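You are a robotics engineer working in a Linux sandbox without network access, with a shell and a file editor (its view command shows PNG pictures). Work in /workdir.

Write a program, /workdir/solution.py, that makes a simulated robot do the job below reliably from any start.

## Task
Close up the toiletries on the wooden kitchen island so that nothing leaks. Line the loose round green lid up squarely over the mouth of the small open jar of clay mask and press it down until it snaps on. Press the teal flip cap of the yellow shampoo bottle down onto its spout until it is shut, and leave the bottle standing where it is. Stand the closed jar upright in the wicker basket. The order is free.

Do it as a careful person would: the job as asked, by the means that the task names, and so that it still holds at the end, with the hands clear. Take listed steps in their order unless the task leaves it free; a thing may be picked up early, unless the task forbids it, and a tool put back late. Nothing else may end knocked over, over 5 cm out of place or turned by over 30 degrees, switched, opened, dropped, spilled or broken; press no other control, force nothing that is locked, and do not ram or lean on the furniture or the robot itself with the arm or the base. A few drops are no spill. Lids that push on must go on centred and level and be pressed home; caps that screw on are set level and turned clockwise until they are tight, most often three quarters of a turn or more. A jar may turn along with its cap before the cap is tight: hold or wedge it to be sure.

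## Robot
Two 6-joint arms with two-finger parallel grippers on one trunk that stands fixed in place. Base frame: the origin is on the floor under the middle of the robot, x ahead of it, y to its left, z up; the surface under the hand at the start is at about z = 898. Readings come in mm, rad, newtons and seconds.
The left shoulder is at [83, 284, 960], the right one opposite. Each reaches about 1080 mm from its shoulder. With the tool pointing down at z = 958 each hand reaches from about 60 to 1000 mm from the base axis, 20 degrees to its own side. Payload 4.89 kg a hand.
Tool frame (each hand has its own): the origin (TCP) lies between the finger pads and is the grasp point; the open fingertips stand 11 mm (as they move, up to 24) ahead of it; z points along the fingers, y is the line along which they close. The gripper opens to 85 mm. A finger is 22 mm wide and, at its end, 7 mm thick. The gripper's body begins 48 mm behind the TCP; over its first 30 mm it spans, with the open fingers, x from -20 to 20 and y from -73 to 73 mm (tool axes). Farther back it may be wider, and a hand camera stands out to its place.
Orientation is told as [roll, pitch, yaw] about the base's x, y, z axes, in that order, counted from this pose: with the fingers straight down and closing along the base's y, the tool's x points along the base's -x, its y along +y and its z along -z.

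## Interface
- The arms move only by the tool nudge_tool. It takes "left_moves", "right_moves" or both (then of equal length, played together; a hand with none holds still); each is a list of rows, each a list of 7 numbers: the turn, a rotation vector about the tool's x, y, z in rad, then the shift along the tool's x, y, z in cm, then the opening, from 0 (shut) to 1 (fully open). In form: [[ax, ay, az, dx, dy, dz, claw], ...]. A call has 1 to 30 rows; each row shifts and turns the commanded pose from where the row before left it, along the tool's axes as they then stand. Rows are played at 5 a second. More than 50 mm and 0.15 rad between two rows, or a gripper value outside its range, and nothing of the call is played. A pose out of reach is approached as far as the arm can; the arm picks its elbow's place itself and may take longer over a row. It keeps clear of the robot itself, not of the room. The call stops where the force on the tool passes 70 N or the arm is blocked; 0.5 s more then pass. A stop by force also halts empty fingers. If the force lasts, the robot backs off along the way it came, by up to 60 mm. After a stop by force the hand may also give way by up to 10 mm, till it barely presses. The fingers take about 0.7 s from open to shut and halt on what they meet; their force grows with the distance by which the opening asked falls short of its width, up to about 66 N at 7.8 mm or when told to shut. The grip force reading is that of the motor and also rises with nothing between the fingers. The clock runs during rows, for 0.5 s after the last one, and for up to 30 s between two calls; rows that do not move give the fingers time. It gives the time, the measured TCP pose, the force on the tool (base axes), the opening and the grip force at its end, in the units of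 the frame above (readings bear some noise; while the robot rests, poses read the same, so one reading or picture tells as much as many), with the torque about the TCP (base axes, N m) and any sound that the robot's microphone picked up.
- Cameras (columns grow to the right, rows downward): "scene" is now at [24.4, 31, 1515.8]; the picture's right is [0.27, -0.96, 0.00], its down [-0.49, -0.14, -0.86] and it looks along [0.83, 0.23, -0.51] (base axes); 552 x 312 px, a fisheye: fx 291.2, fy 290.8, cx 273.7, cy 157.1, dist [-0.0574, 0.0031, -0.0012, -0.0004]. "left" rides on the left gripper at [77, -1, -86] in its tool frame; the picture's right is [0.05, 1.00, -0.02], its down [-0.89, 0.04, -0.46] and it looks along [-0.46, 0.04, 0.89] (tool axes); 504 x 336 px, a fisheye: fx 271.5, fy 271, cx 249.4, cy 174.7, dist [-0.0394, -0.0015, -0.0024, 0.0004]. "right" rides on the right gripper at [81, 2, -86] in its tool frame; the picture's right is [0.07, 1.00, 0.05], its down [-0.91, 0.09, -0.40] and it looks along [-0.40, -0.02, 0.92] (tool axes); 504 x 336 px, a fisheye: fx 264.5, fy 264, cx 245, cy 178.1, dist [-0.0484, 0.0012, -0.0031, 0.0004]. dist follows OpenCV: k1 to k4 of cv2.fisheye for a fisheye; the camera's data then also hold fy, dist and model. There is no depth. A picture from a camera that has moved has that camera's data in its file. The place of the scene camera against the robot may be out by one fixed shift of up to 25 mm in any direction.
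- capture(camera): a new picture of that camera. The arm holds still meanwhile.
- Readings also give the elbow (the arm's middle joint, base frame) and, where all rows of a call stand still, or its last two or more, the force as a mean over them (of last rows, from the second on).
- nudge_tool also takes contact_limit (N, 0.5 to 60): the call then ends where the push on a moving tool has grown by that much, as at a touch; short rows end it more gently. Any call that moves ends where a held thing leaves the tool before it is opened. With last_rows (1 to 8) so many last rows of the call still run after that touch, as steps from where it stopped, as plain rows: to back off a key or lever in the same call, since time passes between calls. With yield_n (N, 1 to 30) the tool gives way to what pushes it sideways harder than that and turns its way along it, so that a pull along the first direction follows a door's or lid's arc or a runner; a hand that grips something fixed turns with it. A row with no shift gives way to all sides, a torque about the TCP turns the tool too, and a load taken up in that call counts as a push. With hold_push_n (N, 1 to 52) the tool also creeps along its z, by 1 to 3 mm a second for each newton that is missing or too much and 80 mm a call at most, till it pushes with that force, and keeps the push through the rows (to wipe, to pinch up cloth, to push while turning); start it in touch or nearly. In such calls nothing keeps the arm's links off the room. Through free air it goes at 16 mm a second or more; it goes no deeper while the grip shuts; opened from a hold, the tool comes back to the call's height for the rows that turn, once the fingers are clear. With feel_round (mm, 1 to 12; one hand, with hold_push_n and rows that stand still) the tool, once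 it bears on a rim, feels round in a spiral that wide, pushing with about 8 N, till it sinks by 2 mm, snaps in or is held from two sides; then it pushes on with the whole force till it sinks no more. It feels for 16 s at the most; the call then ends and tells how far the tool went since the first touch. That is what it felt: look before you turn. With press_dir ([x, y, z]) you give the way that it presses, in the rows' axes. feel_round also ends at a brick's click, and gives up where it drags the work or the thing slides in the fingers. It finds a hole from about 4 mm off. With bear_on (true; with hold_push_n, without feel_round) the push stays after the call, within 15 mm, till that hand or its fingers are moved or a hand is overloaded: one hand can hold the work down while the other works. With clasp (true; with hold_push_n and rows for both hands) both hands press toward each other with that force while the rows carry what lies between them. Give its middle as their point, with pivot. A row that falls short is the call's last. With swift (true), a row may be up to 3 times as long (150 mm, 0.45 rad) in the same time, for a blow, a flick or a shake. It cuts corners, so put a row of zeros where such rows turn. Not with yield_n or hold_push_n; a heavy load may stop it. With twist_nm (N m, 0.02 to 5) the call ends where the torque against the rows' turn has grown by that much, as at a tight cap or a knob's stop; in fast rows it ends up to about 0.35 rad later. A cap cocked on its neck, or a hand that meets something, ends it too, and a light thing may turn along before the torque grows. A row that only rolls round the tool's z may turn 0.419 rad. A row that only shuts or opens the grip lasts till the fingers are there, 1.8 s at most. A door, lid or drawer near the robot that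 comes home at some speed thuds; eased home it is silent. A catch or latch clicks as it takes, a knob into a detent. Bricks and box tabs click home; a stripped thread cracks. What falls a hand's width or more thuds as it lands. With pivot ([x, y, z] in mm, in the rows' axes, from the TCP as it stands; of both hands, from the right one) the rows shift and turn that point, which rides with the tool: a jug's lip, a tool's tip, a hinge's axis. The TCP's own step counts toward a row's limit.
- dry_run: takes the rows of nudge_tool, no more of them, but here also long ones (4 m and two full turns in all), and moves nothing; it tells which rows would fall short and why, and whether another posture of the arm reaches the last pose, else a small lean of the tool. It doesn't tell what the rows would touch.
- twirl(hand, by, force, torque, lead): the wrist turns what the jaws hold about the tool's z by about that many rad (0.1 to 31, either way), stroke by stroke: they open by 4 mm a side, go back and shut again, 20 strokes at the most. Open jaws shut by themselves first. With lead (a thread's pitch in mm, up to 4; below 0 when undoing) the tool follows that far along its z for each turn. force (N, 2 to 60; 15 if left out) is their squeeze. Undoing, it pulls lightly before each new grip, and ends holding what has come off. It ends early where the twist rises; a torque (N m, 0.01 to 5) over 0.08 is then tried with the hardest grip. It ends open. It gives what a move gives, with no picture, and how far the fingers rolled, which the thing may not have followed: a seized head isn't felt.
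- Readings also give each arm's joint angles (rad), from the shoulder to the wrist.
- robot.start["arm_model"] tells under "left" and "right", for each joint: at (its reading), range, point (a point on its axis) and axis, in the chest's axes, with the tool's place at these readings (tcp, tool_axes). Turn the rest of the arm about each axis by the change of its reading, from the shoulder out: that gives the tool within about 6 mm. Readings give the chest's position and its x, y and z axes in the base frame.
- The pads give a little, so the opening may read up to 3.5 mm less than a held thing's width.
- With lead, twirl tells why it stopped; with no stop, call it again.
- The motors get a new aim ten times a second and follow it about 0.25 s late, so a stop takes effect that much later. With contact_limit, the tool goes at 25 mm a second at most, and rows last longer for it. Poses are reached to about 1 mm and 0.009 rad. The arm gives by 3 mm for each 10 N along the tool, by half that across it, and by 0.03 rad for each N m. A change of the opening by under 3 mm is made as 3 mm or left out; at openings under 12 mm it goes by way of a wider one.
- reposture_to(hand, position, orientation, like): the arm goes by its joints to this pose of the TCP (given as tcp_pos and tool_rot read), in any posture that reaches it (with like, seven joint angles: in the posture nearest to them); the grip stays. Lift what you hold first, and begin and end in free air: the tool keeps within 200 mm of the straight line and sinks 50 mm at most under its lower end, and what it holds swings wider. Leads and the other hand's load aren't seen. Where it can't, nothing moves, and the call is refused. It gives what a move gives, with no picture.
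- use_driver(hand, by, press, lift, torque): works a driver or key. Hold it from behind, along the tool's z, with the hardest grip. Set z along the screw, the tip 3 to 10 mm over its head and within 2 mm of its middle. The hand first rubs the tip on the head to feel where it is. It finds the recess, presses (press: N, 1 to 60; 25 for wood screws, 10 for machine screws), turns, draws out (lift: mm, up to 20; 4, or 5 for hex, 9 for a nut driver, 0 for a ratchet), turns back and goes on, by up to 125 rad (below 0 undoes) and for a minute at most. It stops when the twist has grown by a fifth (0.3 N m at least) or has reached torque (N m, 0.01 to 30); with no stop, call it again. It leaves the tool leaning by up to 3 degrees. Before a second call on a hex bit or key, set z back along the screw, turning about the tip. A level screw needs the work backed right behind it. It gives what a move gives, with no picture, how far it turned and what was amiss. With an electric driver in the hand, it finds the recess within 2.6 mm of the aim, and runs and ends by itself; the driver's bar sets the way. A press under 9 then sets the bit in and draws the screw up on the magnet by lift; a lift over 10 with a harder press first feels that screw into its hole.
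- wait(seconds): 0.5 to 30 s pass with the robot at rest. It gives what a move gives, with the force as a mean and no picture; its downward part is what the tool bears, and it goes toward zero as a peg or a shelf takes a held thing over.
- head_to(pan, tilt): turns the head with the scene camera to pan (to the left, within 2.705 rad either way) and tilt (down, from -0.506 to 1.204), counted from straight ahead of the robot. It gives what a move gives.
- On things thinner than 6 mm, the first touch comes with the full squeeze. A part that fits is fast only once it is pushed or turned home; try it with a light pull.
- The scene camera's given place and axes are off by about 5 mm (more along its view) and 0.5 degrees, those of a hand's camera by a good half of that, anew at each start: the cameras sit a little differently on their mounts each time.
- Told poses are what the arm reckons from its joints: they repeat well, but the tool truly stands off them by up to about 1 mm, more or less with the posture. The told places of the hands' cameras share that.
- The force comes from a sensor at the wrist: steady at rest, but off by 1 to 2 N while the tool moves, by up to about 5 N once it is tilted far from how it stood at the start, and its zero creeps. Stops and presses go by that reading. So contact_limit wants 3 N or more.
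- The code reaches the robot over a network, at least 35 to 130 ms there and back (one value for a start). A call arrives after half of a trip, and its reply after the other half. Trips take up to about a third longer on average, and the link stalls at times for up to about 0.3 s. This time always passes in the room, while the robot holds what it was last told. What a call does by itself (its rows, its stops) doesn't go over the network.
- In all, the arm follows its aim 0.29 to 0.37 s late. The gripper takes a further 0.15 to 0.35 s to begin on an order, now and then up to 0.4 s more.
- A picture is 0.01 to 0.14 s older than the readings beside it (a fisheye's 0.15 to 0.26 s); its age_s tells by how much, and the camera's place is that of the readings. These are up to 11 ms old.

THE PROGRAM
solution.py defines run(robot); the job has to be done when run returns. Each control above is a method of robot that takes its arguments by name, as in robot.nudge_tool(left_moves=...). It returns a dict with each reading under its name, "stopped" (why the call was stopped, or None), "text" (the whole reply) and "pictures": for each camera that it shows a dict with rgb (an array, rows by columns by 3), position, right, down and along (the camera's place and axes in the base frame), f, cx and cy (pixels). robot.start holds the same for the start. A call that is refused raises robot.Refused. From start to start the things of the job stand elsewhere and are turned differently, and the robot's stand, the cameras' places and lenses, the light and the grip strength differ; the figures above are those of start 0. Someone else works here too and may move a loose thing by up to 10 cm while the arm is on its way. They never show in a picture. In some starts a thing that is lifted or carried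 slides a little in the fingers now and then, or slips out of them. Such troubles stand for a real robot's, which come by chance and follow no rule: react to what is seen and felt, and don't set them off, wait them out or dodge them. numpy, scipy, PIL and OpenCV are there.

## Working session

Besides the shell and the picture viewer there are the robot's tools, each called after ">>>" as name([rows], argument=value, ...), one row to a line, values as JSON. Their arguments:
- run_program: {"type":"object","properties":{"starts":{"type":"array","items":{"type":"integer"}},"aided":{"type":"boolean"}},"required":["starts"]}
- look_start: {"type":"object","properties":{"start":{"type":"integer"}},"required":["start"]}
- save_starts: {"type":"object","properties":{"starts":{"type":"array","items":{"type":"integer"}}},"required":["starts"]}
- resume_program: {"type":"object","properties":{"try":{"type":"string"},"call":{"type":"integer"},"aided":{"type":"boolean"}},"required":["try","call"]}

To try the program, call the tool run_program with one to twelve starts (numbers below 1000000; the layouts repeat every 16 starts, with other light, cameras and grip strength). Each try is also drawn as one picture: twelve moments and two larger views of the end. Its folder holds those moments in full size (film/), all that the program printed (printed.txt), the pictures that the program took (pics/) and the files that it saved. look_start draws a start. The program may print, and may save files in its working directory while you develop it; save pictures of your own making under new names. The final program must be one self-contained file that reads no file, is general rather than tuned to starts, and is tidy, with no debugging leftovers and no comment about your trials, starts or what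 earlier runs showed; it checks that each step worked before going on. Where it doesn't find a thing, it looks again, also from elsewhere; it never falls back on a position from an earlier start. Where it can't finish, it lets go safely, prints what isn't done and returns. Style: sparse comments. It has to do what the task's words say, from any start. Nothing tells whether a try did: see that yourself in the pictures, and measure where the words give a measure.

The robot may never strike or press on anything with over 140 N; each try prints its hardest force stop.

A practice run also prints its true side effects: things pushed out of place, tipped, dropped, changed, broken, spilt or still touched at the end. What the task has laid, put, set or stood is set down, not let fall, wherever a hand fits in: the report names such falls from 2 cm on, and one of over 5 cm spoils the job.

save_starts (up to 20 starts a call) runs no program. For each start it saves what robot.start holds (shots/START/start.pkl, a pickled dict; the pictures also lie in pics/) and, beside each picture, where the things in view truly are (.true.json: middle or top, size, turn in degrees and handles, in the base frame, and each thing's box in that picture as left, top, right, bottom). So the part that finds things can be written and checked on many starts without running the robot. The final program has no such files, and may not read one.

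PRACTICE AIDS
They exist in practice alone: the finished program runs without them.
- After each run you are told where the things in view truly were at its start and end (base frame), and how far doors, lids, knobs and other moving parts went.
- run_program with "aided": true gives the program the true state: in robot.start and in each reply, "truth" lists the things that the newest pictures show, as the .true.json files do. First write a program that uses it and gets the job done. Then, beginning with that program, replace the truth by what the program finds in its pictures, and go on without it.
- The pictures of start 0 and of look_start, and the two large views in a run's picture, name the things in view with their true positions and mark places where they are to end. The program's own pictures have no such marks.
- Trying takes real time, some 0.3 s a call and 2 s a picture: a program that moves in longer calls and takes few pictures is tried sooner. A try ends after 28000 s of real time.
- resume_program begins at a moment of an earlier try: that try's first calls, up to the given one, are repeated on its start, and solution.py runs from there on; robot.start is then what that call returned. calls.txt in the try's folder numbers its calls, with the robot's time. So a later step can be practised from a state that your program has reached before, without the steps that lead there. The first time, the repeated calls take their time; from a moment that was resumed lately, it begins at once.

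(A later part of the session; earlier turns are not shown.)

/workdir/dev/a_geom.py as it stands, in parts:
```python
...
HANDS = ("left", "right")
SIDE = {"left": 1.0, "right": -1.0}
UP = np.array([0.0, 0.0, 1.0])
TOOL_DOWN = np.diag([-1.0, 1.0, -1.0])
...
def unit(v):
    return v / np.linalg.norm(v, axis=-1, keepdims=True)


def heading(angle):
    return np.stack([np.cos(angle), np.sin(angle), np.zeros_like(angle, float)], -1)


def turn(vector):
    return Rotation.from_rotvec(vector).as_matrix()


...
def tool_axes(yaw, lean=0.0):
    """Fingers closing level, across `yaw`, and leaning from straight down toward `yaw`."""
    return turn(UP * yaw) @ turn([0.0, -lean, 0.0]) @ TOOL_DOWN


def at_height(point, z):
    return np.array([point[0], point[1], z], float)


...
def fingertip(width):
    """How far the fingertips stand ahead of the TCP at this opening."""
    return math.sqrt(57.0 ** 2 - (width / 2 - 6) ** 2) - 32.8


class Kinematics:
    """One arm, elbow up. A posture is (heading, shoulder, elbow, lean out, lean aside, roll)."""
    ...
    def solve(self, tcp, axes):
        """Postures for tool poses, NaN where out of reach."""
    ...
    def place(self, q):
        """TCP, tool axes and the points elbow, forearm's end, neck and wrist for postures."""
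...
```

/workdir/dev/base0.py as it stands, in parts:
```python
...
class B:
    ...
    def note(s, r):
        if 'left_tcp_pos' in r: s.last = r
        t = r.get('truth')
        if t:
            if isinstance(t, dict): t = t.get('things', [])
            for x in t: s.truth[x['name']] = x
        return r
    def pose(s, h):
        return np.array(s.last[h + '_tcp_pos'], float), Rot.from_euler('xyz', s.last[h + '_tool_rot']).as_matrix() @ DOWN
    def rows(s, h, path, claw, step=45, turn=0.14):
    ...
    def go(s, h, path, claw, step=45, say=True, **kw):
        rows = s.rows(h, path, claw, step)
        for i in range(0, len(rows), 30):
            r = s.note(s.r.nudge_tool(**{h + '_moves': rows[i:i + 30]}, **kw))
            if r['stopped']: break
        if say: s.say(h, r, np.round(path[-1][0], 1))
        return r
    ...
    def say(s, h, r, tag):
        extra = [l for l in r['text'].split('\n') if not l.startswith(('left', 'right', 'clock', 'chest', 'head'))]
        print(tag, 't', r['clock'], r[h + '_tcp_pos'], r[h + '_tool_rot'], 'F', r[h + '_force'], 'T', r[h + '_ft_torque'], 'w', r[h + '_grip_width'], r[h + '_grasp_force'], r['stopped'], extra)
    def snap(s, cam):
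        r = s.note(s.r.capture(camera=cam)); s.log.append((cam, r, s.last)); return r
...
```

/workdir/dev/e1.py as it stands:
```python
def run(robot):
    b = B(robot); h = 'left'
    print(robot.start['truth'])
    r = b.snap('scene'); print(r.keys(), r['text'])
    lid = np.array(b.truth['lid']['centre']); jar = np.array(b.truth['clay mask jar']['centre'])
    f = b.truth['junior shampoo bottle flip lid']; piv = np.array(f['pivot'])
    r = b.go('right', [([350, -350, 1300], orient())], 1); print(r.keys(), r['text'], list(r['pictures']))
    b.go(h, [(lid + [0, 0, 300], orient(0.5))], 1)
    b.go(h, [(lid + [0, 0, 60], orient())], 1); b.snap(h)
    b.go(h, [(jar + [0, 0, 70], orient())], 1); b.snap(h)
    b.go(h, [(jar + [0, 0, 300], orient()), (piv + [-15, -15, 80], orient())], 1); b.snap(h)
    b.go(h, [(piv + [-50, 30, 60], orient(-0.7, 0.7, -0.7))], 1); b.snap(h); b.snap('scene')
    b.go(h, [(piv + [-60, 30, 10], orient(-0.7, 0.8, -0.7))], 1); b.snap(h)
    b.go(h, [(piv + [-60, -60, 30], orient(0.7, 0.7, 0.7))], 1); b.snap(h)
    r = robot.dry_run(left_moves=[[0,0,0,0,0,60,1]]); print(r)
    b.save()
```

```bash
cd /workdir && cat > dev/b_view.py <<'E'
# ---------------------------------------------------------------- pictures

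def finger_boxes(width):
    """Corners, in the tool frame, of boxes that enclose the fingers and the palm."""
    half, tip = width / 2, fingertip(width)
    boxes = [list(itertools.product((-40, 40), (-45, 45), (-75,))) +
             list(itertools.product((-24, 24), (-45, 45), (-46,)))]
    for side in (-1, 1):
        joint = list(itertools.product((-22, 22), (side * (half + 4), side * (half + 32)), (tip - 36,)))
        boxes.append(list(itertools.product((-13, 13), (side * (half - 2), side * (half + 10)), (tip + 2, tip - 40)))
                     + [(0.7 * x, y, z) for x, y, z in joint])
        boxes.append(joint + list(itertools.product((-22, 22), (side * 2, side * 76), (-62,))))
    return [np.array(box, float) for box in boxes]


class View:
    """A picture of a hand's fisheye camera, with its place."""

    def __init__(self, picture, hand, tcp, axes, width):
        self.hand = hand
        self.rgb = np.asarray(picture["rgb"], np.float32)
        self.origin = np.array(picture["position"], float)
        self.axes = np.array([picture["right"], picture["down"], picture["along"]], float).T
        self.focal = np.array([picture["f"], picture.get("fy", picture["f"])])
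        self.middle = np.array([picture["cx"], picture["cy"]])
        self.dist = np.array(picture["dist"], float)
        self.smooth = cv2.GaussianBlur(self.rgb, (0, 0), 0.9)
        rows, columns = np.indices(self.rgb.shape[:2])
        outer = np.hypot(columns - self.middle[0], rows - self.middle[1]) > 0.47 * self.rgb.shape[1]
        hidden = (outer & (self.smooth.max(-1) < 10)).astype(np.uint8)
        for box in finger_boxes(width):
            edges = np.linspace(box[:, None], box[None], 5).reshape(-1, 3)
            outline = cv2.convexHull(self.project(tcp + edges @ axes.T).astype(np.int32))
            cv2.fillConvexPoly(hidden, outline, 1)
        self.clear = 1 - cv2.dilate(hidden, np.ones((7, 7), np.uint8)).astype(np.float32)

    def _bend(self, angle):
        k, square = self.dist, angle * angle
        return 1 + square * (k[0] + square * (k[1] + square * (k[2] + square * k[3])))

    def project(self, points):
        local = (points - self.origin) @ self.axes
        radius = np.maximum(np.hypot(local[..., 0], local[..., 1]), 1e-6)
        angle = np.minimum(np.arctan2(radius, local[..., 2]), 1.5)
        return local[..., :2] * (angle * self._bend(angle) / radius)[..., None] * self.focal + self.middle

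    def rays(self, pixels):
        plane = (pixels - self.middle) / self.focal
        angle = bent = np.maximum(np.linalg.norm(plane, axis=-1, keepdims=True), 1e-9)
        for _ in range(6):
            angle = bent / self._bend(angle)
        return np.concatenate([plane / bent * np.sin(angle), np.cos(angle)], -1) @ self.axes.T

    def on_level(self, pixels, z):
        rays = self.rays(pixels)
        return self.origin + rays * ((z - self.origin[2]) / np.minimum(rays[..., 2:], -1e-3))

    def sample(self, image, points):
        """The image's values at these places, and which of the places show."""
        pixels = self.project(points)
        return read_pixels(image, pixels), read_pixels(self.clear, pixels) > 0.99


def read_pixels(image, pixels):
    flat = pixels.reshape(-1, 2).astype(np.float32)
    padded = np.zeros((-(-len(flat) // 1024) * 1024, 2), np.float32)
    padded[:len(flat)] = flat
    values = cv2.remap(image, padded.reshape(-1, 1024, 2), None, cv2.INTER_LINEAR)
    return values.reshape((-1,) + image.shape[2:])[:len(flat)].reshape(pixels.shape[:-1] + image.shape[2:])


E
cat > dev/data.py <<'E'
import pickle, glob, json, os, sys, time
for f in sorted(glob.glob('/workdir/dev/[a-z]_*.py')): exec(compile(open(f).read(), f, 'exec'))
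def load(d):
    log, truth, start = pickle.load(open(d + '/log.pkl', 'rb'))
    vs = []
    for cam, r, last in log:
        if cam == 'scene': continue
        p = np.array(last[cam + '_tcp_pos']); R = Rotation.from_euler('xyz', last[cam + '_tool_rot']).as_matrix() @ TOOL_DOWN
        vs.append(View(r['pictures'][cam], cam, p, R, last[cam + '_grip_width']))
    return vs, truth, start
RUNS = sorted(glob.glob('/workdir/runs/00[56]_start*'), key=lambda d: int(d.split('start')[1]))
def tile(ims, cols, out='/tmp/m.png', labels=None):
    ims = [np.clip(i, 0, 255).astype(np.uint8) for i in ims]
    ims = [np.dstack([i] * 3) if i.ndim == 2 else i for i in ims]
    h = max(i.shape[0] for i in ims); w = max(i.shape[1] for i in ims)
    M = np.zeros((h * (-(-len(ims) // cols)), w * cols, 3), np.uint8)
    for j, i in enumerate(ims):
        i = np.ascontiguousarray(i)
        if labels: cv2.putText(i, str(labels[j]), (3, 14), 0, 0.5, (255, 0, 255), 1)
        M[h * (j // cols):h * (j // cols) + i.shape[0], w * (j % cols):w * (j % cols) + i.shape[1]] = i
    cv2.imwrite(out, M[..., ::-1])
E
cat > /tmp/t.py <<'E'
exec(open('/workdir/dev/data.py').read())
ims=[];L=[];seen={}
for d in RUNS:
    vs,T,_=load(d)
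    for n,t in T.items():
        if 'size' in t: seen[n]=t['size']
    z=T['clay mask jar']['foot_top_z'][0]
    X,Y=np.meshgrid(np.arange(1400,150,-4.),np.arange(640,-640,-4.),indexing='ij')
    P=np.dstack([X,Y,X*0+z])
    S=[]
    for v in vs:
        c,ok=v.sample(v.smooth,P); c[~ok]=np.nan; S.append(c)
    ims.append(np.nan_to_num(np.nanmedian(S,0)));L.append(d.split('start')[1])
tile(ims,6,labels=L);print(seen)
tile([v.rgb*(0.4+0.6*v.clear[...,None])+60*(1-v.clear[...,None])*[1,0,0] for v in vs[4:10]],3,'/tmp/m1.png')
E
python3 /tmp/t.py 2>&1 | grep -v Warn
```

```text
  ims.append(np.nan_to_num(np.nanmedian(S,0)));L.append(d.split('start')[1])
{'clay mask jar': [64.0, 64.0, 49.0], 'lid': [72.0, 72.0, 10.0], 'junior shampoo bottle': [76.0, 44.0, 195.0], 'cart basket': [276.0, 334.0], 'wicker basket': [288.0, 345.0, 134.0], 'root beer can': [66.0, 66.0, 122.0], 'pineapple can': [75.0, 75.0, 110.0], 'black beans can': [75.0, 75.0, 110.0], 'peach soda can': [66.0, 66.0, 122.0], 'spaghetti box': [70.0, 35.0, 260.0], 'biscotti canister': [90.0, 90.0, 160.0], 'diced tomatoes can': [75.0, 75.0, 110.0], 'ground coffee tub': [112.0, 112.0, 140.0], 'chili can': [75.0, 75.0, 110.0], 'pies and tarts cookbook': [32.0, 180.0, 250.0], 'bag of penne': [150.0, 62.0, 220.0], 'brown sugar canister': [104.0, 104.0, 170.0], 'mug': [117.0, 80.0, 95.0], 'pancake mix box': [150.0, 55.0, 220.0], 'sliced beets can': [75.0, 75.0, 110.0], 'stuffing box': [120.0, 50.0, 170.0], 'chickpeas can': [75.0, 75.0, 110.0], 'sliced peaches can': [75.0, 75.0, 110.0]}
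```

View /tmp/m.png

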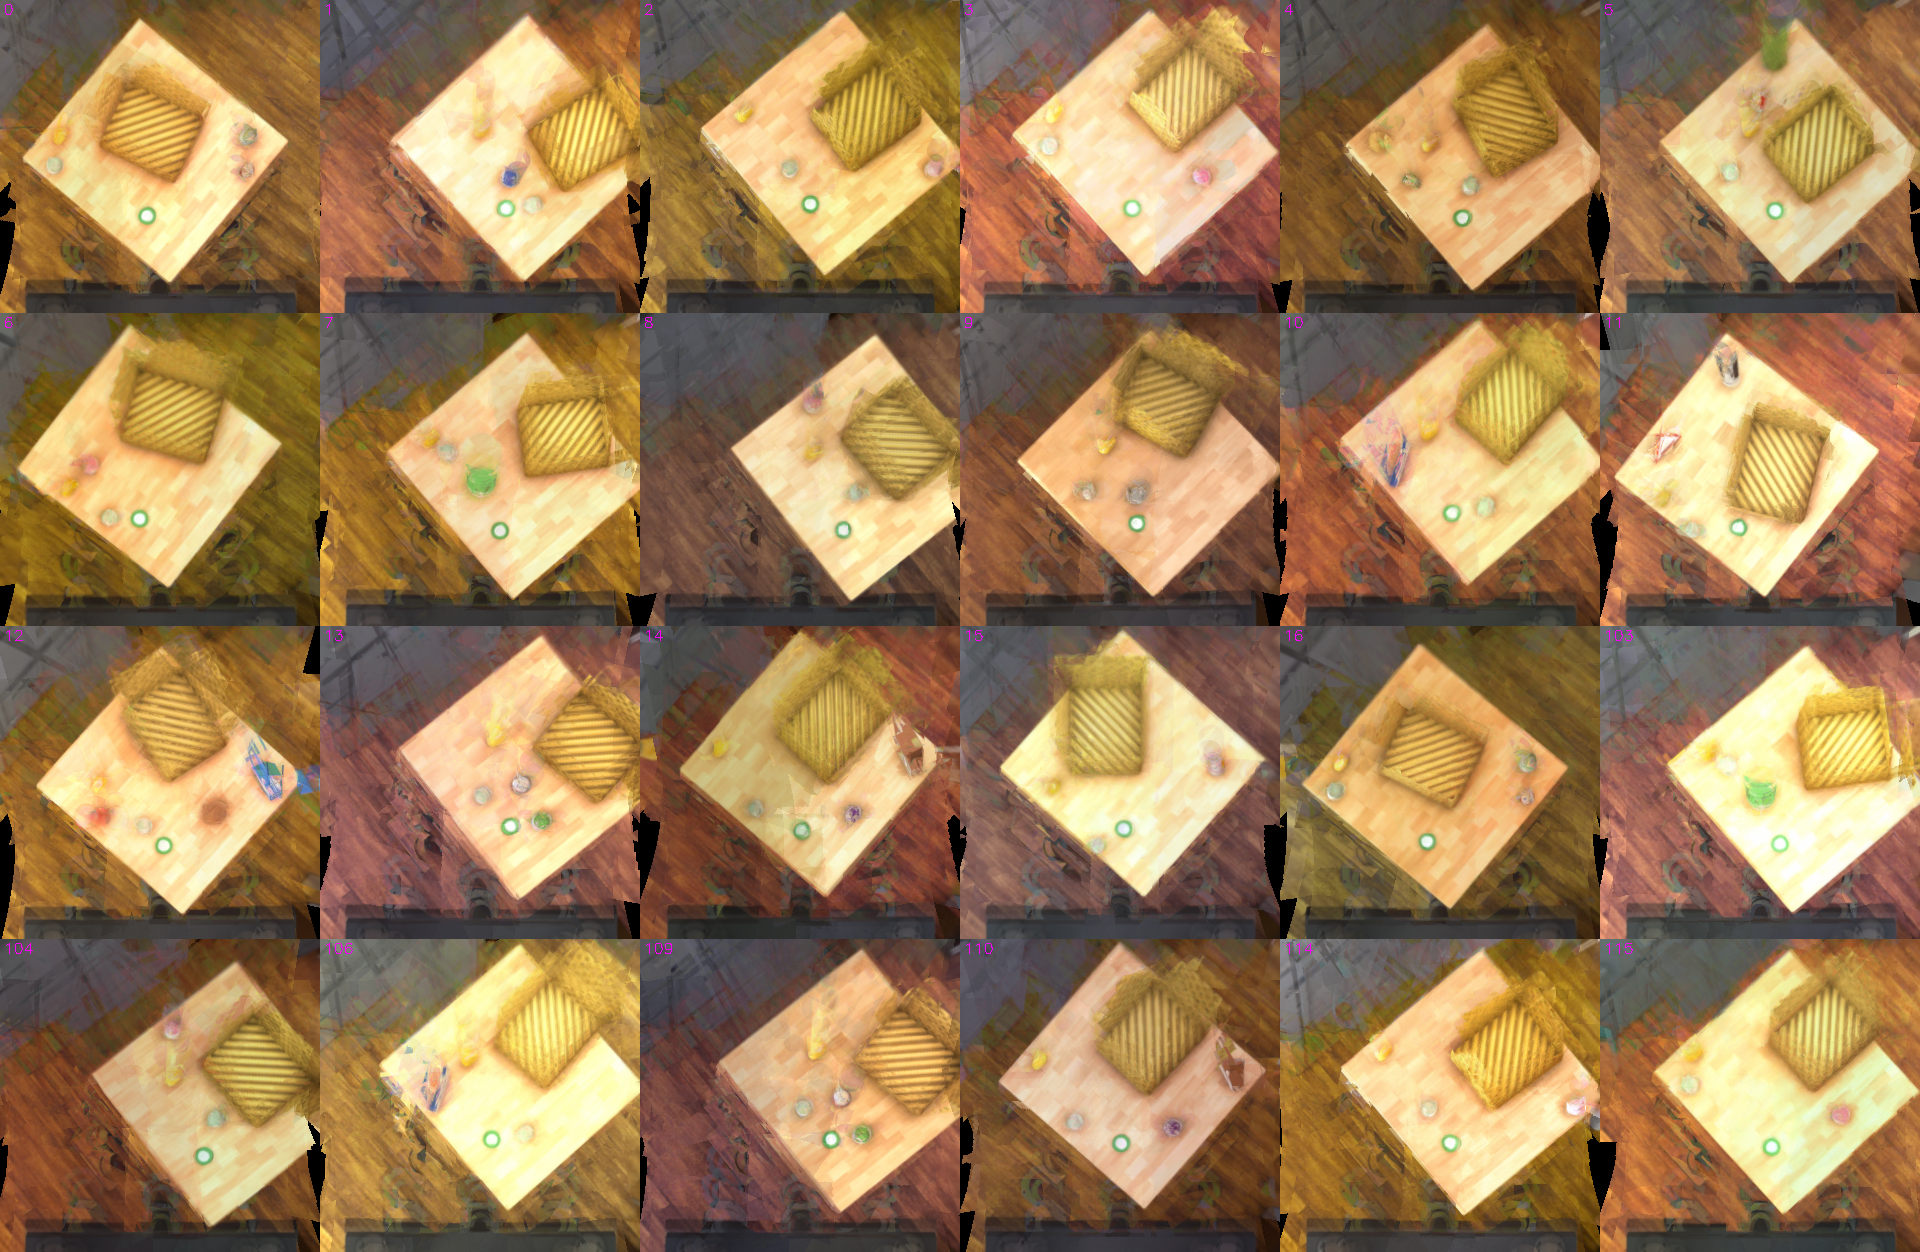

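```bash
cd /workdir && python3 - <<'E'
import re
s=open('dev/b_view.py').read()
s=s.replace('''    """A picture of a hand's fisheye camera, with its place."""

    def __init__(self, picture, hand, tcp, axes, width):
        self.hand = hand
''','''    """A fisheye picture with its camera's place; `boxes` are parts of the robot that hide some of it."""

    def __init__(self, picture, boxes=()):
''').replace('''        for box in finger_boxes(width):
            edges = np.linspace(box[:, None], box[None], 5).reshape(-1, 3)
            outline = cv2.convexHull(self.project(tcp + edges @ axes.T).astype(np.int32))
            cv2.fillConvexPoly(hidden, outline, 1)
''','''        for box in boxes:
            edges = np.linspace(box[:, None], box[None], 5).reshape(-1, 3)
            cv2.fillConvexPoly(hidden, cv2.convexHull(self.project(edges).astype(np.int32)), 1)
''')
open('dev/b_view.py','w').write(s)
s=open('dev/data.py').read()
s=s.replace("View(r['pictures'][cam], cam, p, R, last[cam + '_grip_width']))","View(r['pictures'][cam], [p + b @ R.T for b in finger_boxes(last[cam + '_grip_width'])])); vs[-1].hand = cam; vs[-1].pose = (p, R)")
open('dev/data.py','w').write(s)
E
cat > dev/c_map.py <<'E'
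def level_grid(low, high, step, z=0.0):
    x, y = np.meshgrid(np.arange(low[0], high[0], step), np.arange(low[1], high[1], step), indexing="ij")
    return np.dstack([x, y, np.full(x.shape, z)]).astype(np.float32)


def largest_blob(mask):
    labels, count = ndimage.label(mask)
    if not count:
        return mask
    return labels == 1 + np.argmax(np.bincount(labels.ravel())[1:])


def island_middle(view, level):
    """Rough middle of the light wooden top in a picture of the scene camera."""
    grid = level_grid((250, -800), (1450, 800), 10, level)
    colour, shown = view.sample(view.smooth, grid)
    wood = shown & (colour[..., 0] > 1.25 * colour[..., 2])
    if wood.sum() < 500:
        return None
    green = colour[..., 1].astype(np.uint8)
    light = cv2.threshold(green[wood], 0, 255, cv2.THRESH_OTSU)[0]
    top = largest_blob(ndimage.binary_opening(wood & (green > light), iterations=2))
    if top.sum() < 500:
        return None
    return at_height(cv2.minAreaRect(grid[top][:, :2].copy())[0], level)


E
cat > /tmp/t.py <<'E'
exec(open('/workdir/dev/data.py').read())
for d in RUNS:
    log,T,_=pickle.load(open(d+'/log.pkl','rb'))
    print(d.split('start')[1],island_middle(View(log[0][1]['pictures']['scene']),900).round(),[int(r['pictures'][c]['rgb'].mean()) for c,r,_ in log])
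E
python3 /tmp/t.py
cat > dev/e4.py <<'E'
import pickle
def run(robot):
    b = B(robot)
    kin = {h: Kinematics(robot.start['arm_model'][h], np.array(robot.start['chest position'])) for h in HANDS}
    def jgo(h, p, R):
        q0 = kin[h].solve(*b.pose(h)); q1 = kin[h].solve(np.array(p, float), R)
        n = int(max(2, np.abs(q1 - q0).max() / 0.12))
        P, A, _ = kin[h].place(np.linspace(q0, q1, n + 1)[1:])
        b.go(h, list(zip(P, A)), 1, say=False)
    for h in HANDS:
        b.go(h, [(at_height(b.pose(h)[0], 1340), None), ([330, 520 * SIDE[h], 1340], tool_axes(0))], 1, say=False)
    b.note(robot.head_to(pan=0, tilt=0.65)); C = island_middle(View(b.snap('scene')['pictures']['scene']), 900)
    ST = {'left': [(-330, 70), (-130, 240), (60, 300), (50, 70)], 'right': [(-190, -30), (-150, -250), (70, -290), (130, -90)]}
    for h in HANDS:
        s = SIDE[h]
        for dx, dy in ST[h]:
            spot = C + [dx, dy, 490]; d = spot - kin[h].base; a = math.atan2(d[1], d[0])
            pair = None
            for back, lean in itertools.product((0, 30, 60, 90), np.arange(0.5, 0.85, 0.05)):
                R = turn(heading(a - math.pi / 2) * lean) @ tool_axes(a - s * 2.6)
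                ps = np.array([spot - back * heading(a) - R @ [80, 0, -84] + k * 32 * unit(R[:, 1] * [1, 1, 0]) for k in (-1, 1)])
                q = kin[h].solve(ps, np.array([R, R]))
                if (q[:, 2] > 0.3).all():
                    pair = ps; break
            if pair is None:
                print('no', h, dx, dy); continue
            for p in pair:
                jgo(h, p, R); b.snap(h)
        jgo(h, [330, 520 * s, 1340], tool_axes(-s * 1.5))
    pickle.dump((b.log, b.truth, robot.start), open('log.pkl', 'wb'))
E
cat dev/a_geom.py dev/b_view.py dev/c_map.py dev/base0.py dev/e4.py > solution.py
```

```text
0 [803.  -6. 900.] [113, 103, 110, 114, 124, 115, 125, 117, 120, 120, 129, 124, 125, 133, 129]
1 [ 825. -177.  900.] [123, 128, 124, 117, 129, 164, 150, 129, 124, 133, 138, 115, 122, 132, 126]
2 [ 849. -102.  900.] [143, 100, 114, 117, 132, 144, 123, 115, 122, 120, 123, 111, 134, 138, 129]
3 [ 883. -128.  900.] [154, 135, 138, 118, 144, 153, 161, 137, 129, 135, 153, 152, 145, 141, 148]
4 [ 796. -128.  900.] [97, 95, 101, 99, 100, 118, 96, 96, 100, 114, 93, 89, 109, 117, 115]
5 [ 804. -115.  900.] [117, 118, 122, 115, 117, 145, 131, 114, 113, 133, 131, 115, 121, 116, 117]
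6 [829.  82. 900.] [99, 108, 107, 117, 130, 123, 118, 114, 103, 110, 111, 118, 110, 117, 118]
7 [ 814. -154.  900.] [145, 116, 112, 102, 120, 128, 124, 113, 126, 128, 135, 129, 116, 116, 127]
8 [ 803. -228.  900.] [114, 98, 95, 98, 107, 115, 101, 95, 113, 129, 133, 118, 125, 136, 121]
9 [ 808. -108.  900.] [106, 105, 102, 126, 99, 118, 123, 107, 120, 129, 121, 118, 128, 133, 124]
10 [ 912. -118.  900.] [117, 99, 99, 97, 133, 117, 115, 120, 113, 129, 127, 133, 123, 139, 125]
11 [777.  76. 900.] [113, 123, 147, 131, 155, 150, 157, 140, 131, 142, 142, 164, 130, 131, 124]
12 [808.  20. 900.] [139, 135, 128, 116, 124, 133, 141, 124, 123, 130, 127, 130, 121, 146, 132]
13 [ 856. -183.  900.] [104, 112, 110, 96, 109, 137, 126, 118, 131, 138, 153, 138, 143, 145, 145]
14 [ 945. -121.  900.] [93, 96, 88, 95, 106, 106, 94, 91, 118, 115, 128, 131, 128, 116, 117]
15 [865.  -8. 900.] [109, 124, 115, 113, 137, 143, 144, 134, 117, 124, 134, 128, 123, 136, 116]
16 [917. 138. 900.] [114, 113, 106, 109, 114, 121, 121, 120, 102, 109, 113, 106, 125, 131, 115]
103 [ 935. -251.  900.] [131, 134, 138, 122, 137, 154, 149, 133, 146, 159, 159, 155, 147, 152, 151]
104 [ 806. -200.  900.] [136, 97, 83, 89, 82, 112, 99, 86, 125, 120, 125, 116, 112, 127, 111]
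106 [ 899. -144.  900.] [144, 132, 142, 126, 134, 148, 146, 121, 136, 153, 157, 163, 148, 150, 135]
109 [ 846. -182.  900.] [104, 88, 82, 85, 76, 116, 104, 105, 124, 135, 144, 133, 127, 138, 132]
110 [874. -56. 900.] [116, 95, 110, 108, 118, 130, 119, 123, 99, 97, 103, 107, 108, 128, 101]
114 [974. -26. 900.] [134, 120, 120, 121, 131, 138, 124, 118, 133, 141, 137, 137, 143, 161, 139]
115 [931.  -0. 900.] [105, 131, 118, 127, 138, 141, 134, 137, 120, 132, 137, 141, 149, 139, 142]
```

View /tmp/m1.png

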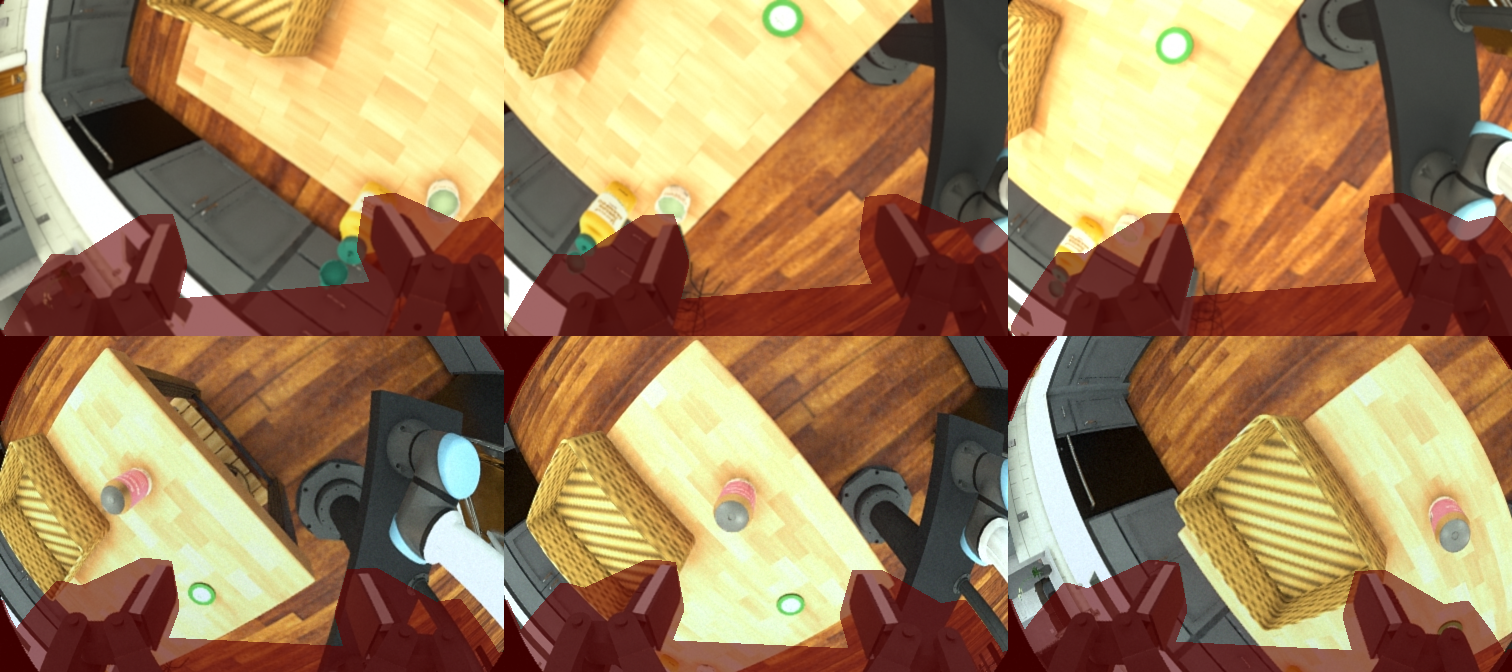

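```bash
cd /workdir && python3 - <<'E'
s=open('dev/b_view.py').read()
a=s.index('    boxes = [list(');b=s.index('    return [np.array(box')
s=s[:a]+'''    boxes = [list(itertools.product((-20, 20), (-40, 40), (-52, -70)))]
    for side in (-1, 1):
        joint = list(itertools.product((-19, 19), (side * (half + 6), side * (half + 27)), (tip - 38,)))
        boxes.append(list(itertools.product((-12, 12), (side * (half - 1), side * (half + 9)), (tip + 1, tip - 38)))
                     + [(0.7 * x, y, z) for x, y, z in joint])
        boxes.append(joint + list(itertools.product((-19, 19), (side * 8, side * 72), (-72,))))
'''+s[b:]
open('dev/b_view.py','w').write(s)
s=open('dev/c_map.py').read()
s=s.replace("return at_height(cv2.minAreaRect(grid[top][:, :2].copy())[0], level)","return np.percentile(grid[top], (5, 95), axis=0).mean(0)").replace("(250, -800), (1450, 800)","(250, -800), (1300, 800)")
open('dev/c_map.py','w').write(s)
E
python3 /tmp/t.py | cut -d']' -f1 | tr '\n' ' '; cat dev/a_geom.py dev/b_view.py dev/c_map.py dev/base0.py dev/e4.py > solution.py
```

```text
0 [675.  12. 900. 1 [ 820. -160.  900. 2 [785. -85. 900. 3 [790. -90. 900. 4 [ 735. -145.  900. 5 [ 740. -125.  900. 6 [760.  60. 900. 7 [ 795. -155.  900. 8 [ 760. -245.  900. 9 [ 763. -125.  900. 10 [ 825. -100.  900. 11 [725.  65. 900. 12 [740.  20. 900. 13 [ 830. -190.  900. 14 [830. -30. 900. 15 [800. -20. 900. 16 [720.  80. 900. 103 [ 805. -135.  900. 104 [ 750. -222.  900. 106 [ 820. -125.  900. 109 [ 815. -195.  900. 110 [790. -30. 900. 114 [825. -95. 900. 115 [810. -80. 900. 
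```

>>> run_program(starts=[1,4,5,103,106,11,12,13,115,6,14,0], aided=true)

```text
start 1: the program ran to its end; ended at 54 s after 39 calls; force stops 0; side effects: none; picture: runs/007_start1/film.png
truly, at the start (base frame, mm): clay mask jar middle [581.0, -213.0, 931.0], turned 61.0 degrees; junior shampoo bottle flip lid middle [910.0, 16.0, 1116.0], turned to 129.9 degrees (shut 0.0, open 150.0); cart basket top [842.0, -405.0, 912.0], turned -148.0 degrees; lid middle [567.0, -104.0, 911.0], turned -49.0 degrees
truly, at the end (base frame, mm): clay mask jar middle [581.0, -213.0, 931.0], turned 61.0 degrees; junior shampoo bottle flip lid middle [910.0, 16.0, 1116.0], turned to 129.9 degrees (shut 0.0, open 150.0); cart basket top [842.0, -405.0, 912.0], turned -148.0 degrees
truly, parts that move: junior shampoo bottle flip lid turns from 0 (shut) to 150 (open) degrees: 129.9 at the start, 129.9 to 129.9 on the way, 129.9 at the end

start 4: the program ran to its end; ended at 57 s after 39 calls; force stops 0; side effects: none; picture: runs/007_start4/film.png
truly, at the start (base frame, mm): clay mask jar middle [653.0, -119.0, 917.0], turned -74.0 degrees; junior shampoo bottle flip lid middle [856.0, 63.0, 1101.0], turned to 131.2 degrees (shut 0.0, open 150.0); cart basket top [912.0, -259.0, 899.0], turned 120.0 degrees; spaghetti box middle [676.0, 113.0, 1023.0], turned -115.0 degrees; lid middle [530.0, -87.0, 897.0], turned -46.0 degrees
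truly, at the end (base frame, mm): clay mask jar middle [653.0, -119.0, 917.0], turned -74.0 degrees; junior shampoo bottle flip lid middle [856.0, 63.0, 1101.0], turned to 131.2 degrees (shut 0.0, open 150.0); cart basket top [912.0, -259.0, 899.0], turned 120.0 degrees
truly, parts that move: junior shampoo bottle flip lid turns from 0 (shut) to 150 (open) degrees: 131.2 at the start, 131.2 to 131.2 on the way, 131.2 at the end

start 5: the program ran to its end; ended at 61 s after 39 calls; force stops 0; side effects: none; picture: runs/007_start5/film.png
truly, at the start (base frame, mm): clay mask jar middle [710.0, 116.0, 921.0], turned 6.0 degrees; junior shampoo bottle flip lid middle [912.0, 59.0, 1101.0], turned to 146.3 degrees (shut 0.0, open 150.0); cart basket top [802.0, -231.0, 903.0], turned -141.0 degrees; lid middle [558.0, -60.0, 902.0], turned -45.0 degrees
truly, at the end (base frame, mm): clay mask jar middle [710.0, 116.0, 921.0], turned 6.0 degrees; junior shampoo bottle flip lid middle [912.0, 59.0, 1101.0], turned to 146.3 degrees (shut 0.0, open 150.0); cart basket top [802.0, -231.0, 903.0], turned -141.0 degrees
truly, parts that move: junior shampoo bottle flip lid turns from 0 (shut) to 150 (open) degrees: 146.3 at the start, 146.3 to 146.3 on the way, 146.3 at the end

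start 103: the program ran to its end; ended at 56 s after 39 calls; force stops 0; side effects: none; picture: runs/007_start103/film.png
truly, at the start (base frame, mm): clay mask jar middle [838.0, 125.0, 934.0], turned 86.0 degrees; junior shampoo bottle flip lid middle [924.0, 222.0, 1113.0], turned to 148.0 degrees (shut 0.0, open 150.0); lid middle [532.0, -78.0, 914.0], turned -45.0 degrees
truly, at the end (base frame, mm): clay mask jar middle [838.0, 125.0, 934.0], turned 86.0 degrees; junior shampoo bottle flip lid middle [924.0, 222.0, 1113.0], turned to 148.0 degrees (shut 0.0, open 150.0); cart basket top [904.0, -329.0, 915.0], turned -172.0 degrees
truly, parts that move: junior shampoo bottle flip lid turns from 0 (shut) to 150 (open) degrees: 148 at the start, 148 to 148 on the way, 148 at the end

start 106: the program ran to its end; ended at 57 s after 39 calls; force stops 0; side effects: none; picture: runs/007_start106/film.png
truly, at the start (base frame, mm): clay mask jar middle [624.0, -181.0, 921.0], turned 176.0 degrees; junior shampoo bottle flip lid middle [947.0, 61.0, 1112.0], turned to 103.3 degrees (shut 0.0, open 150.0); cart basket top [1020.0, -274.0, 902.0], turned 49.0 degrees
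truly, at the end (base frame, mm): clay mask jar middle [624.0, -181.0, 921.0], turned 176.0 degrees; junior shampoo bottle flip lid middle [947.0, 61.0, 1112.0], turned to 103.3 degrees (shut 0.0, open 150.0); cart basket top [1020.0, -274.0, 902.0], turned 49.0 degrees
truly, parts that move: junior shampoo bottle flip lid turns from 0 (shut) to 150 (open) degrees: 103.3 at the start, 103.3 to 103.3 on the way, 103.3 at the end

start 11: the program ran to its end; ended at 50 s after 35 calls; force stops 0; side effects: none; picture: runs/007_start11/film.png
truly, at the start (base frame, mm): clay mask jar middle [535.0, 273.0, 917.0], turned 82.0 degrees; junior shampoo bottle flip lid middle [680.0, 413.0, 1101.0], turned to 131.4 degrees (shut 0.0, open 150.0); cart basket top [767.0, -72.0, 898.0], turned 76.0 degrees; lid middle [544.0, 86.0, 897.0], turned -33.0 degrees; junior shampoo bottle middle [656.0, 384.0, 990.0], turned -38.0 degrees
truly, at the end (base frame, mm): clay mask jar middle [535.0, 273.0, 917.0], turned 82.0 degrees; junior shampoo bottle flip lid middle [680.0, 413.0, 1101.0], turned to 131.4 degrees (shut 0.0, open 150.0); cart basket top [767.0, -72.0, 898.0], turned 76.0 degrees
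truly, parts that move: junior shampoo bottle flip lid turns from 0 (shut) to 150 (open) degrees: 131.4 at the start, 131.4 to 131.4 on the way, 131.4 at the end
no left -330 70

start 12: the program ran to its end; ended at 56 s after 39 calls; force stops 0; side effects: none; picture: runs/007_start12/film.png
truly, at the start (base frame, mm): clay mask jar middle [600.0, 63.0, 928.0], turned -166.0 degrees; junior shampoo bottle flip lid middle [787.0, 264.0, 1118.0], turned to 105.8 degrees (shut 0.0, open 150.0); lid middle [523.0, -13.0, 908.0], turned -40.0 degrees; brown sugar canister middle [655.0, -216.0, 988.0], turned -86.0 degrees; mug middle [641.0, 218.0, 950.0], turned -68.0 degrees
truly, at the end (base frame, mm): clay mask jar middle [600.0, 63.0, 928.0], turned -166.0 degrees; junior shampoo bottle flip lid middle [787.0, 264.0, 1118.0], turned to 105.8 degrees (shut 0.0, open 150.0); cart basket top [989.0, -55.0, 909.0], turned 123.0 degrees
truly, parts that move: junior shampoo bottle flip lid turns from 0 (shut) to 150 (open) degrees: 105.8 at the start, 105.8 to 105.8 on the way, 105.8 at the end

start 13: the program ran to its end; ended at 56 s after 39 calls; force stops 0; side effects: none; picture: runs/007_start13/film.png
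truly, at the start (base frame, mm): clay mask jar middle [723.0, -13.0, 925.0], turned -12.0 degrees; junior shampoo bottle flip lid middle [982.0, -46.0, 1107.0], turned to 139.2 degrees (shut 0.0, open 150.0); pineapple can middle [621.0, -246.0, 955.0], turned 84.0 degrees
truly, at the end (base frame, mm): clay mask jar middle [723.0, -13.0, 925.0], turned -12.0 degrees; junior shampoo bottle flip lid middle [982.0, -46.0, 1107.0], turned to 139.2 degrees (shut 0.0, open 150.0); cart basket top [908.0, -431.0, 906.0], turned 139.0 degrees
truly, parts that move: junior shampoo bottle flip lid turns from 0 (shut) to 150 (open) degrees: 139.2 at the start, 139.2 to 139.2 on the way, 139.2 at the end

start 115: the program ran to its end; ended at 58 s after 39 calls; force stops 0; side effects: none; picture: runs/007_start115/film.png
truly, at the start (base frame, mm): clay mask jar middle [815.0, 282.0, 919.0], turned 177.0 degrees; junior shampoo bottle flip lid middle [968.0, 288.0, 1104.0], turned to 129.7 degrees (shut 0.0, open 150.0); cart basket top [1006.0, -247.0, 900.0], turned -138.0 degrees; lid middle [570.0, -45.0, 899.0], turned -47.0 degrees
truly, at the end (base frame, mm): clay mask jar middle [815.0, 282.0, 919.0], turned 177.0 degrees; junior shampoo bottle flip lid middle [968.0, 288.0, 1104.0], turned to 129.7 degrees (shut 0.0, open 150.0); cart basket top [1006.0, -247.0, 900.0], turned -138.0 degrees
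truly, parts that move: junior shampoo bottle flip lid turns from 0 (shut) to 150 (open) degrees: 129.7 at the start, 129.7 to 129.7 on the way, 129.7 at the end

start 6: the program ran to its end; ended at 54 s after 35 calls; force stops 0; side effects: none; picture: runs/007_start6/film.png
truly, at the start (base frame, mm): clay mask jar middle [585.0, 203.0, 916.0], turned 109.0 degrees; junior shampoo bottle flip lid middle [726.0, 396.0, 1095.0], turned to 148.3 degrees (shut 0.0, open 150.0); lid middle [580.0, 83.0, 897.0], turned -33.0 degrees
truly, at the end (base frame, mm): clay mask jar middle [585.0, 203.0, 916.0], turned 109.0 degrees; junior shampoo bottle flip lid middle [726.0, 396.0, 1095.0], turned to 148.3 degrees (shut 0.0, open 150.0); cart basket top [985.0, -47.0, 898.0], turned 164.0 degrees
truly, parts that move: junior shampoo bottle flip lid turns from 0 (shut) to 150 (open) degrees: 148.3 at the start, 148.3 to 148.3 on the way, 148.3 at the end
no left -330 70

start 14: the program ran to its end; ended at 53 s after 39 calls; force stops 0; side effects: none; picture: runs/007_start14/film.png
truly, at the start (base frame, mm): clay mask jar middle [670.0, 180.0, 931.0], turned -163.0 degrees; junior shampoo bottle flip lid middle [930.0, 346.0, 1121.0], turned to 104.9 degrees (shut 0.0, open 150.0); cart basket top [991.0, -124.0, 912.0], turned 47.0 degrees; lid middle [584.0, -3.0, 911.0], turned -41.0 degrees
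truly, at the end (base frame, mm): clay mask jar middle [670.0, 180.0, 931.0], turned -163.0 degrees; junior shampoo bottle flip lid middle [930.0, 346.0, 1121.0], turned to 104.9 degrees (shut 0.0, open 150.0); cart basket top [991.0, -124.0, 912.0], turned 47.0 degrees
truly, parts that move: junior shampoo bottle flip lid turns from 0 (shut) to 150 (open) degrees: 104.9 at the start, 104.9 to 104.9 on the way, 104.9 at the end

start 0: the program crashed; ended at 40 s after 26 calls; force stops 0; side effects: none; picture: runs/007_start0/film.png
truly, at the start (base frame, mm): clay mask jar middle [736.0, 425.0, 922.0], turned -27.0 degrees; junior shampoo bottle flip lid middle [875.0, 423.0, 1112.0], turned to 110.0 degrees (shut 0.0, open 150.0); lid middle [540.0, 51.0, 903.0], turned -35.0 degrees
truly, at the end (base frame, mm): clay mask jar middle [736.0, 425.0, 922.0], turned -27.0 degrees; junior shampoo bottle flip lid middle [875.0, 423.0, 1112.0], turned to 110.0 degrees (shut 0.0, open 150.0); cart basket top [870.0, 35.0, 904.0], turned -26.0 degrees; root beer can middle [716.0, -343.0, 959.0], turned 135.0 degrees
truly, parts that move: junior shampoo bottle flip lid turns from 0 (shut) to 150 (open) degrees: 110 at the start, 110 to 110 on the way, 110 at the end
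no left -330 70
  r = _umath_linalg.det(a, signature=signature)
Traceback (most recent call last):
  File "solution.py", line 291, in run
    jgo(h, p, R); b.snap(h)
    ~~~^^^^^^^^^
  File "solution.py", line 272, in jgo
    b.go(h, list(zip(P, A)), 1, say=False)
    ~~~~^^^^^^^^^^^^^^^^^^^^^^^^^^^^^^^^^^
  File "solution.py", line 250, in go
    rows = s.rows(h, path, claw, step)
  File "solution.py", line 242, in rows
    w = Rot.from_matrix(R.T @ R1).as_rotvec()
        ~~~~~~~~~~~~~~~^^^^^^^^^^
  File "scipy/spatial/transform/_rotation.pyx", line 1159, in scipy.spatial.transform._rotation.Rotation.from_matrix
numpy.linalg.LinAlgError: SVD did not converge
```

```bash
cd /workdir && cat >> dev/c_map.py <<'E'
class Stereo:
    """Heights matched between two views that were taken side by side."""

    STEP = 2.0

    def __init__(self, first, second, level):
        self.eye, self.level = first.origin, level
        line = at_height(second.origin - first.origin, 0)
        self.axes = np.array([unit(line), np.cross(unit(line), UP)])
        self.half = np.array([340, 230])
        rows, columns = np.indices(2 * self.half[::-1])
        plane = at_height(self.eye, level) + (np.dstack([columns, rows]) - self.half) * self.STEP @ self.axes
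        (a, shown_a), (b, shown_b) = (view.sample(view.smooth, plane) for view in (first, second))
        both = shown_a & shown_b
        b *= np.median(a[both] / np.maximum(b[both], 1), axis=0)
        a, b = (np.clip(image, 0, 255).astype(np.uint8) for image in (a, b))
        matcher = cv2.StereoSGBM_create(minDisparity=-26, numDisparities=96, blockSize=5, P1=300, P2=2400,
                                        disp12MaxDiff=1, preFilterCap=63, uniquenessRatio=8,
                                        speckleWindowSize=120, speckleRange=1, mode=cv2.STEREO_SGBM_MODE_HH)
        shift = matcher.compute(a, b) / 16.0
        partner = np.clip(np.round(columns - shift).astype(int), 0, columns.shape[1] - 1)
        good = (shift > -26) & shown_a & shown_b[rows, partner]
        share = shift * self.STEP / (shift * self.STEP + np.linalg.norm(line))
        self.z = np.where(good, level + share * (self.eye[2] - level), np.nan).astype(np.float32)
        self.points = (plane + share[..., None] * (self.eye - plane))[good]
        self.a = a

    def seen_behind(self, points):
        """The height of the surface that is seen along the ray through each point."""
        away = points - self.eye
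        cell = (away @ self.axes.T) * ((self.level - self.eye[2]) / self.STEP / np.minimum(away[..., 2:], -1))
        cell = np.clip(np.round(cell + self.half), 0, 2 * self.half - 1).astype(int)
        inside = ((cell > 0) & (cell < 2 * self.half - 1)).all(-1)
        return np.where(inside, self.z[cell[..., 1], cell[..., 0]], np.nan)


E
cat >> dev/data.py <<'E'
RUNS2 = sorted([d for d in glob.glob('/workdir/runs/007_start*') if os.path.exists(d + '/log.pkl')], key=lambda d: int(d.split('start')[1]))
def heat(h, lo=-20, hi=300):
    im = cv2.applyColorMap(np.clip((np.nan_to_num(h) - lo) / (hi - lo) * 255, 0, 255).astype(np.uint8), cv2.COLORMAP_TURBO)[..., ::-1].copy()
    im[np.isnan(h)] = 0
    return im
E
cat > /tmp/t.py <<'E'
exec(open('/workdir/dev/data.py').read())
ims=[]
for n,ks in ((4,(1,3)),(103,(1,3)),(106,(1,3)),(12,(4,5))):
    vs,T,_=load(f'/workdir/runs/007_start{n}')
    z=T['clay mask jar']['foot_top_z'][0]
    for k in ks:
        t=time.time();s=Stereo(vs[2*k],vs[2*k+1],900);zz=s.points[:,2];print(time.time()-t,np.median(zz[abs(zz-z)<25])-z)
        ims+=[cv2.resize(i[40:-40,70:-30],None,fx=.8,fy=.8) for i in (s.a,heat(s.z-z))]
tile(ims,4)
E
python3 /tmp/t.py
```

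```text
0.23624110221862793 -17.914943731478388
0.18375706672668457 21.89090005415244
0.20084905624389648 -18.61345227530603
0.15377330780029297 -8.038414644995214
0.15560030937194824 -17.52507799675675
0.15944242477416992 15.988018151406436
0.1617732048034668 -15.391488592694259
0.16170382499694824 -2.0334740170088708
```

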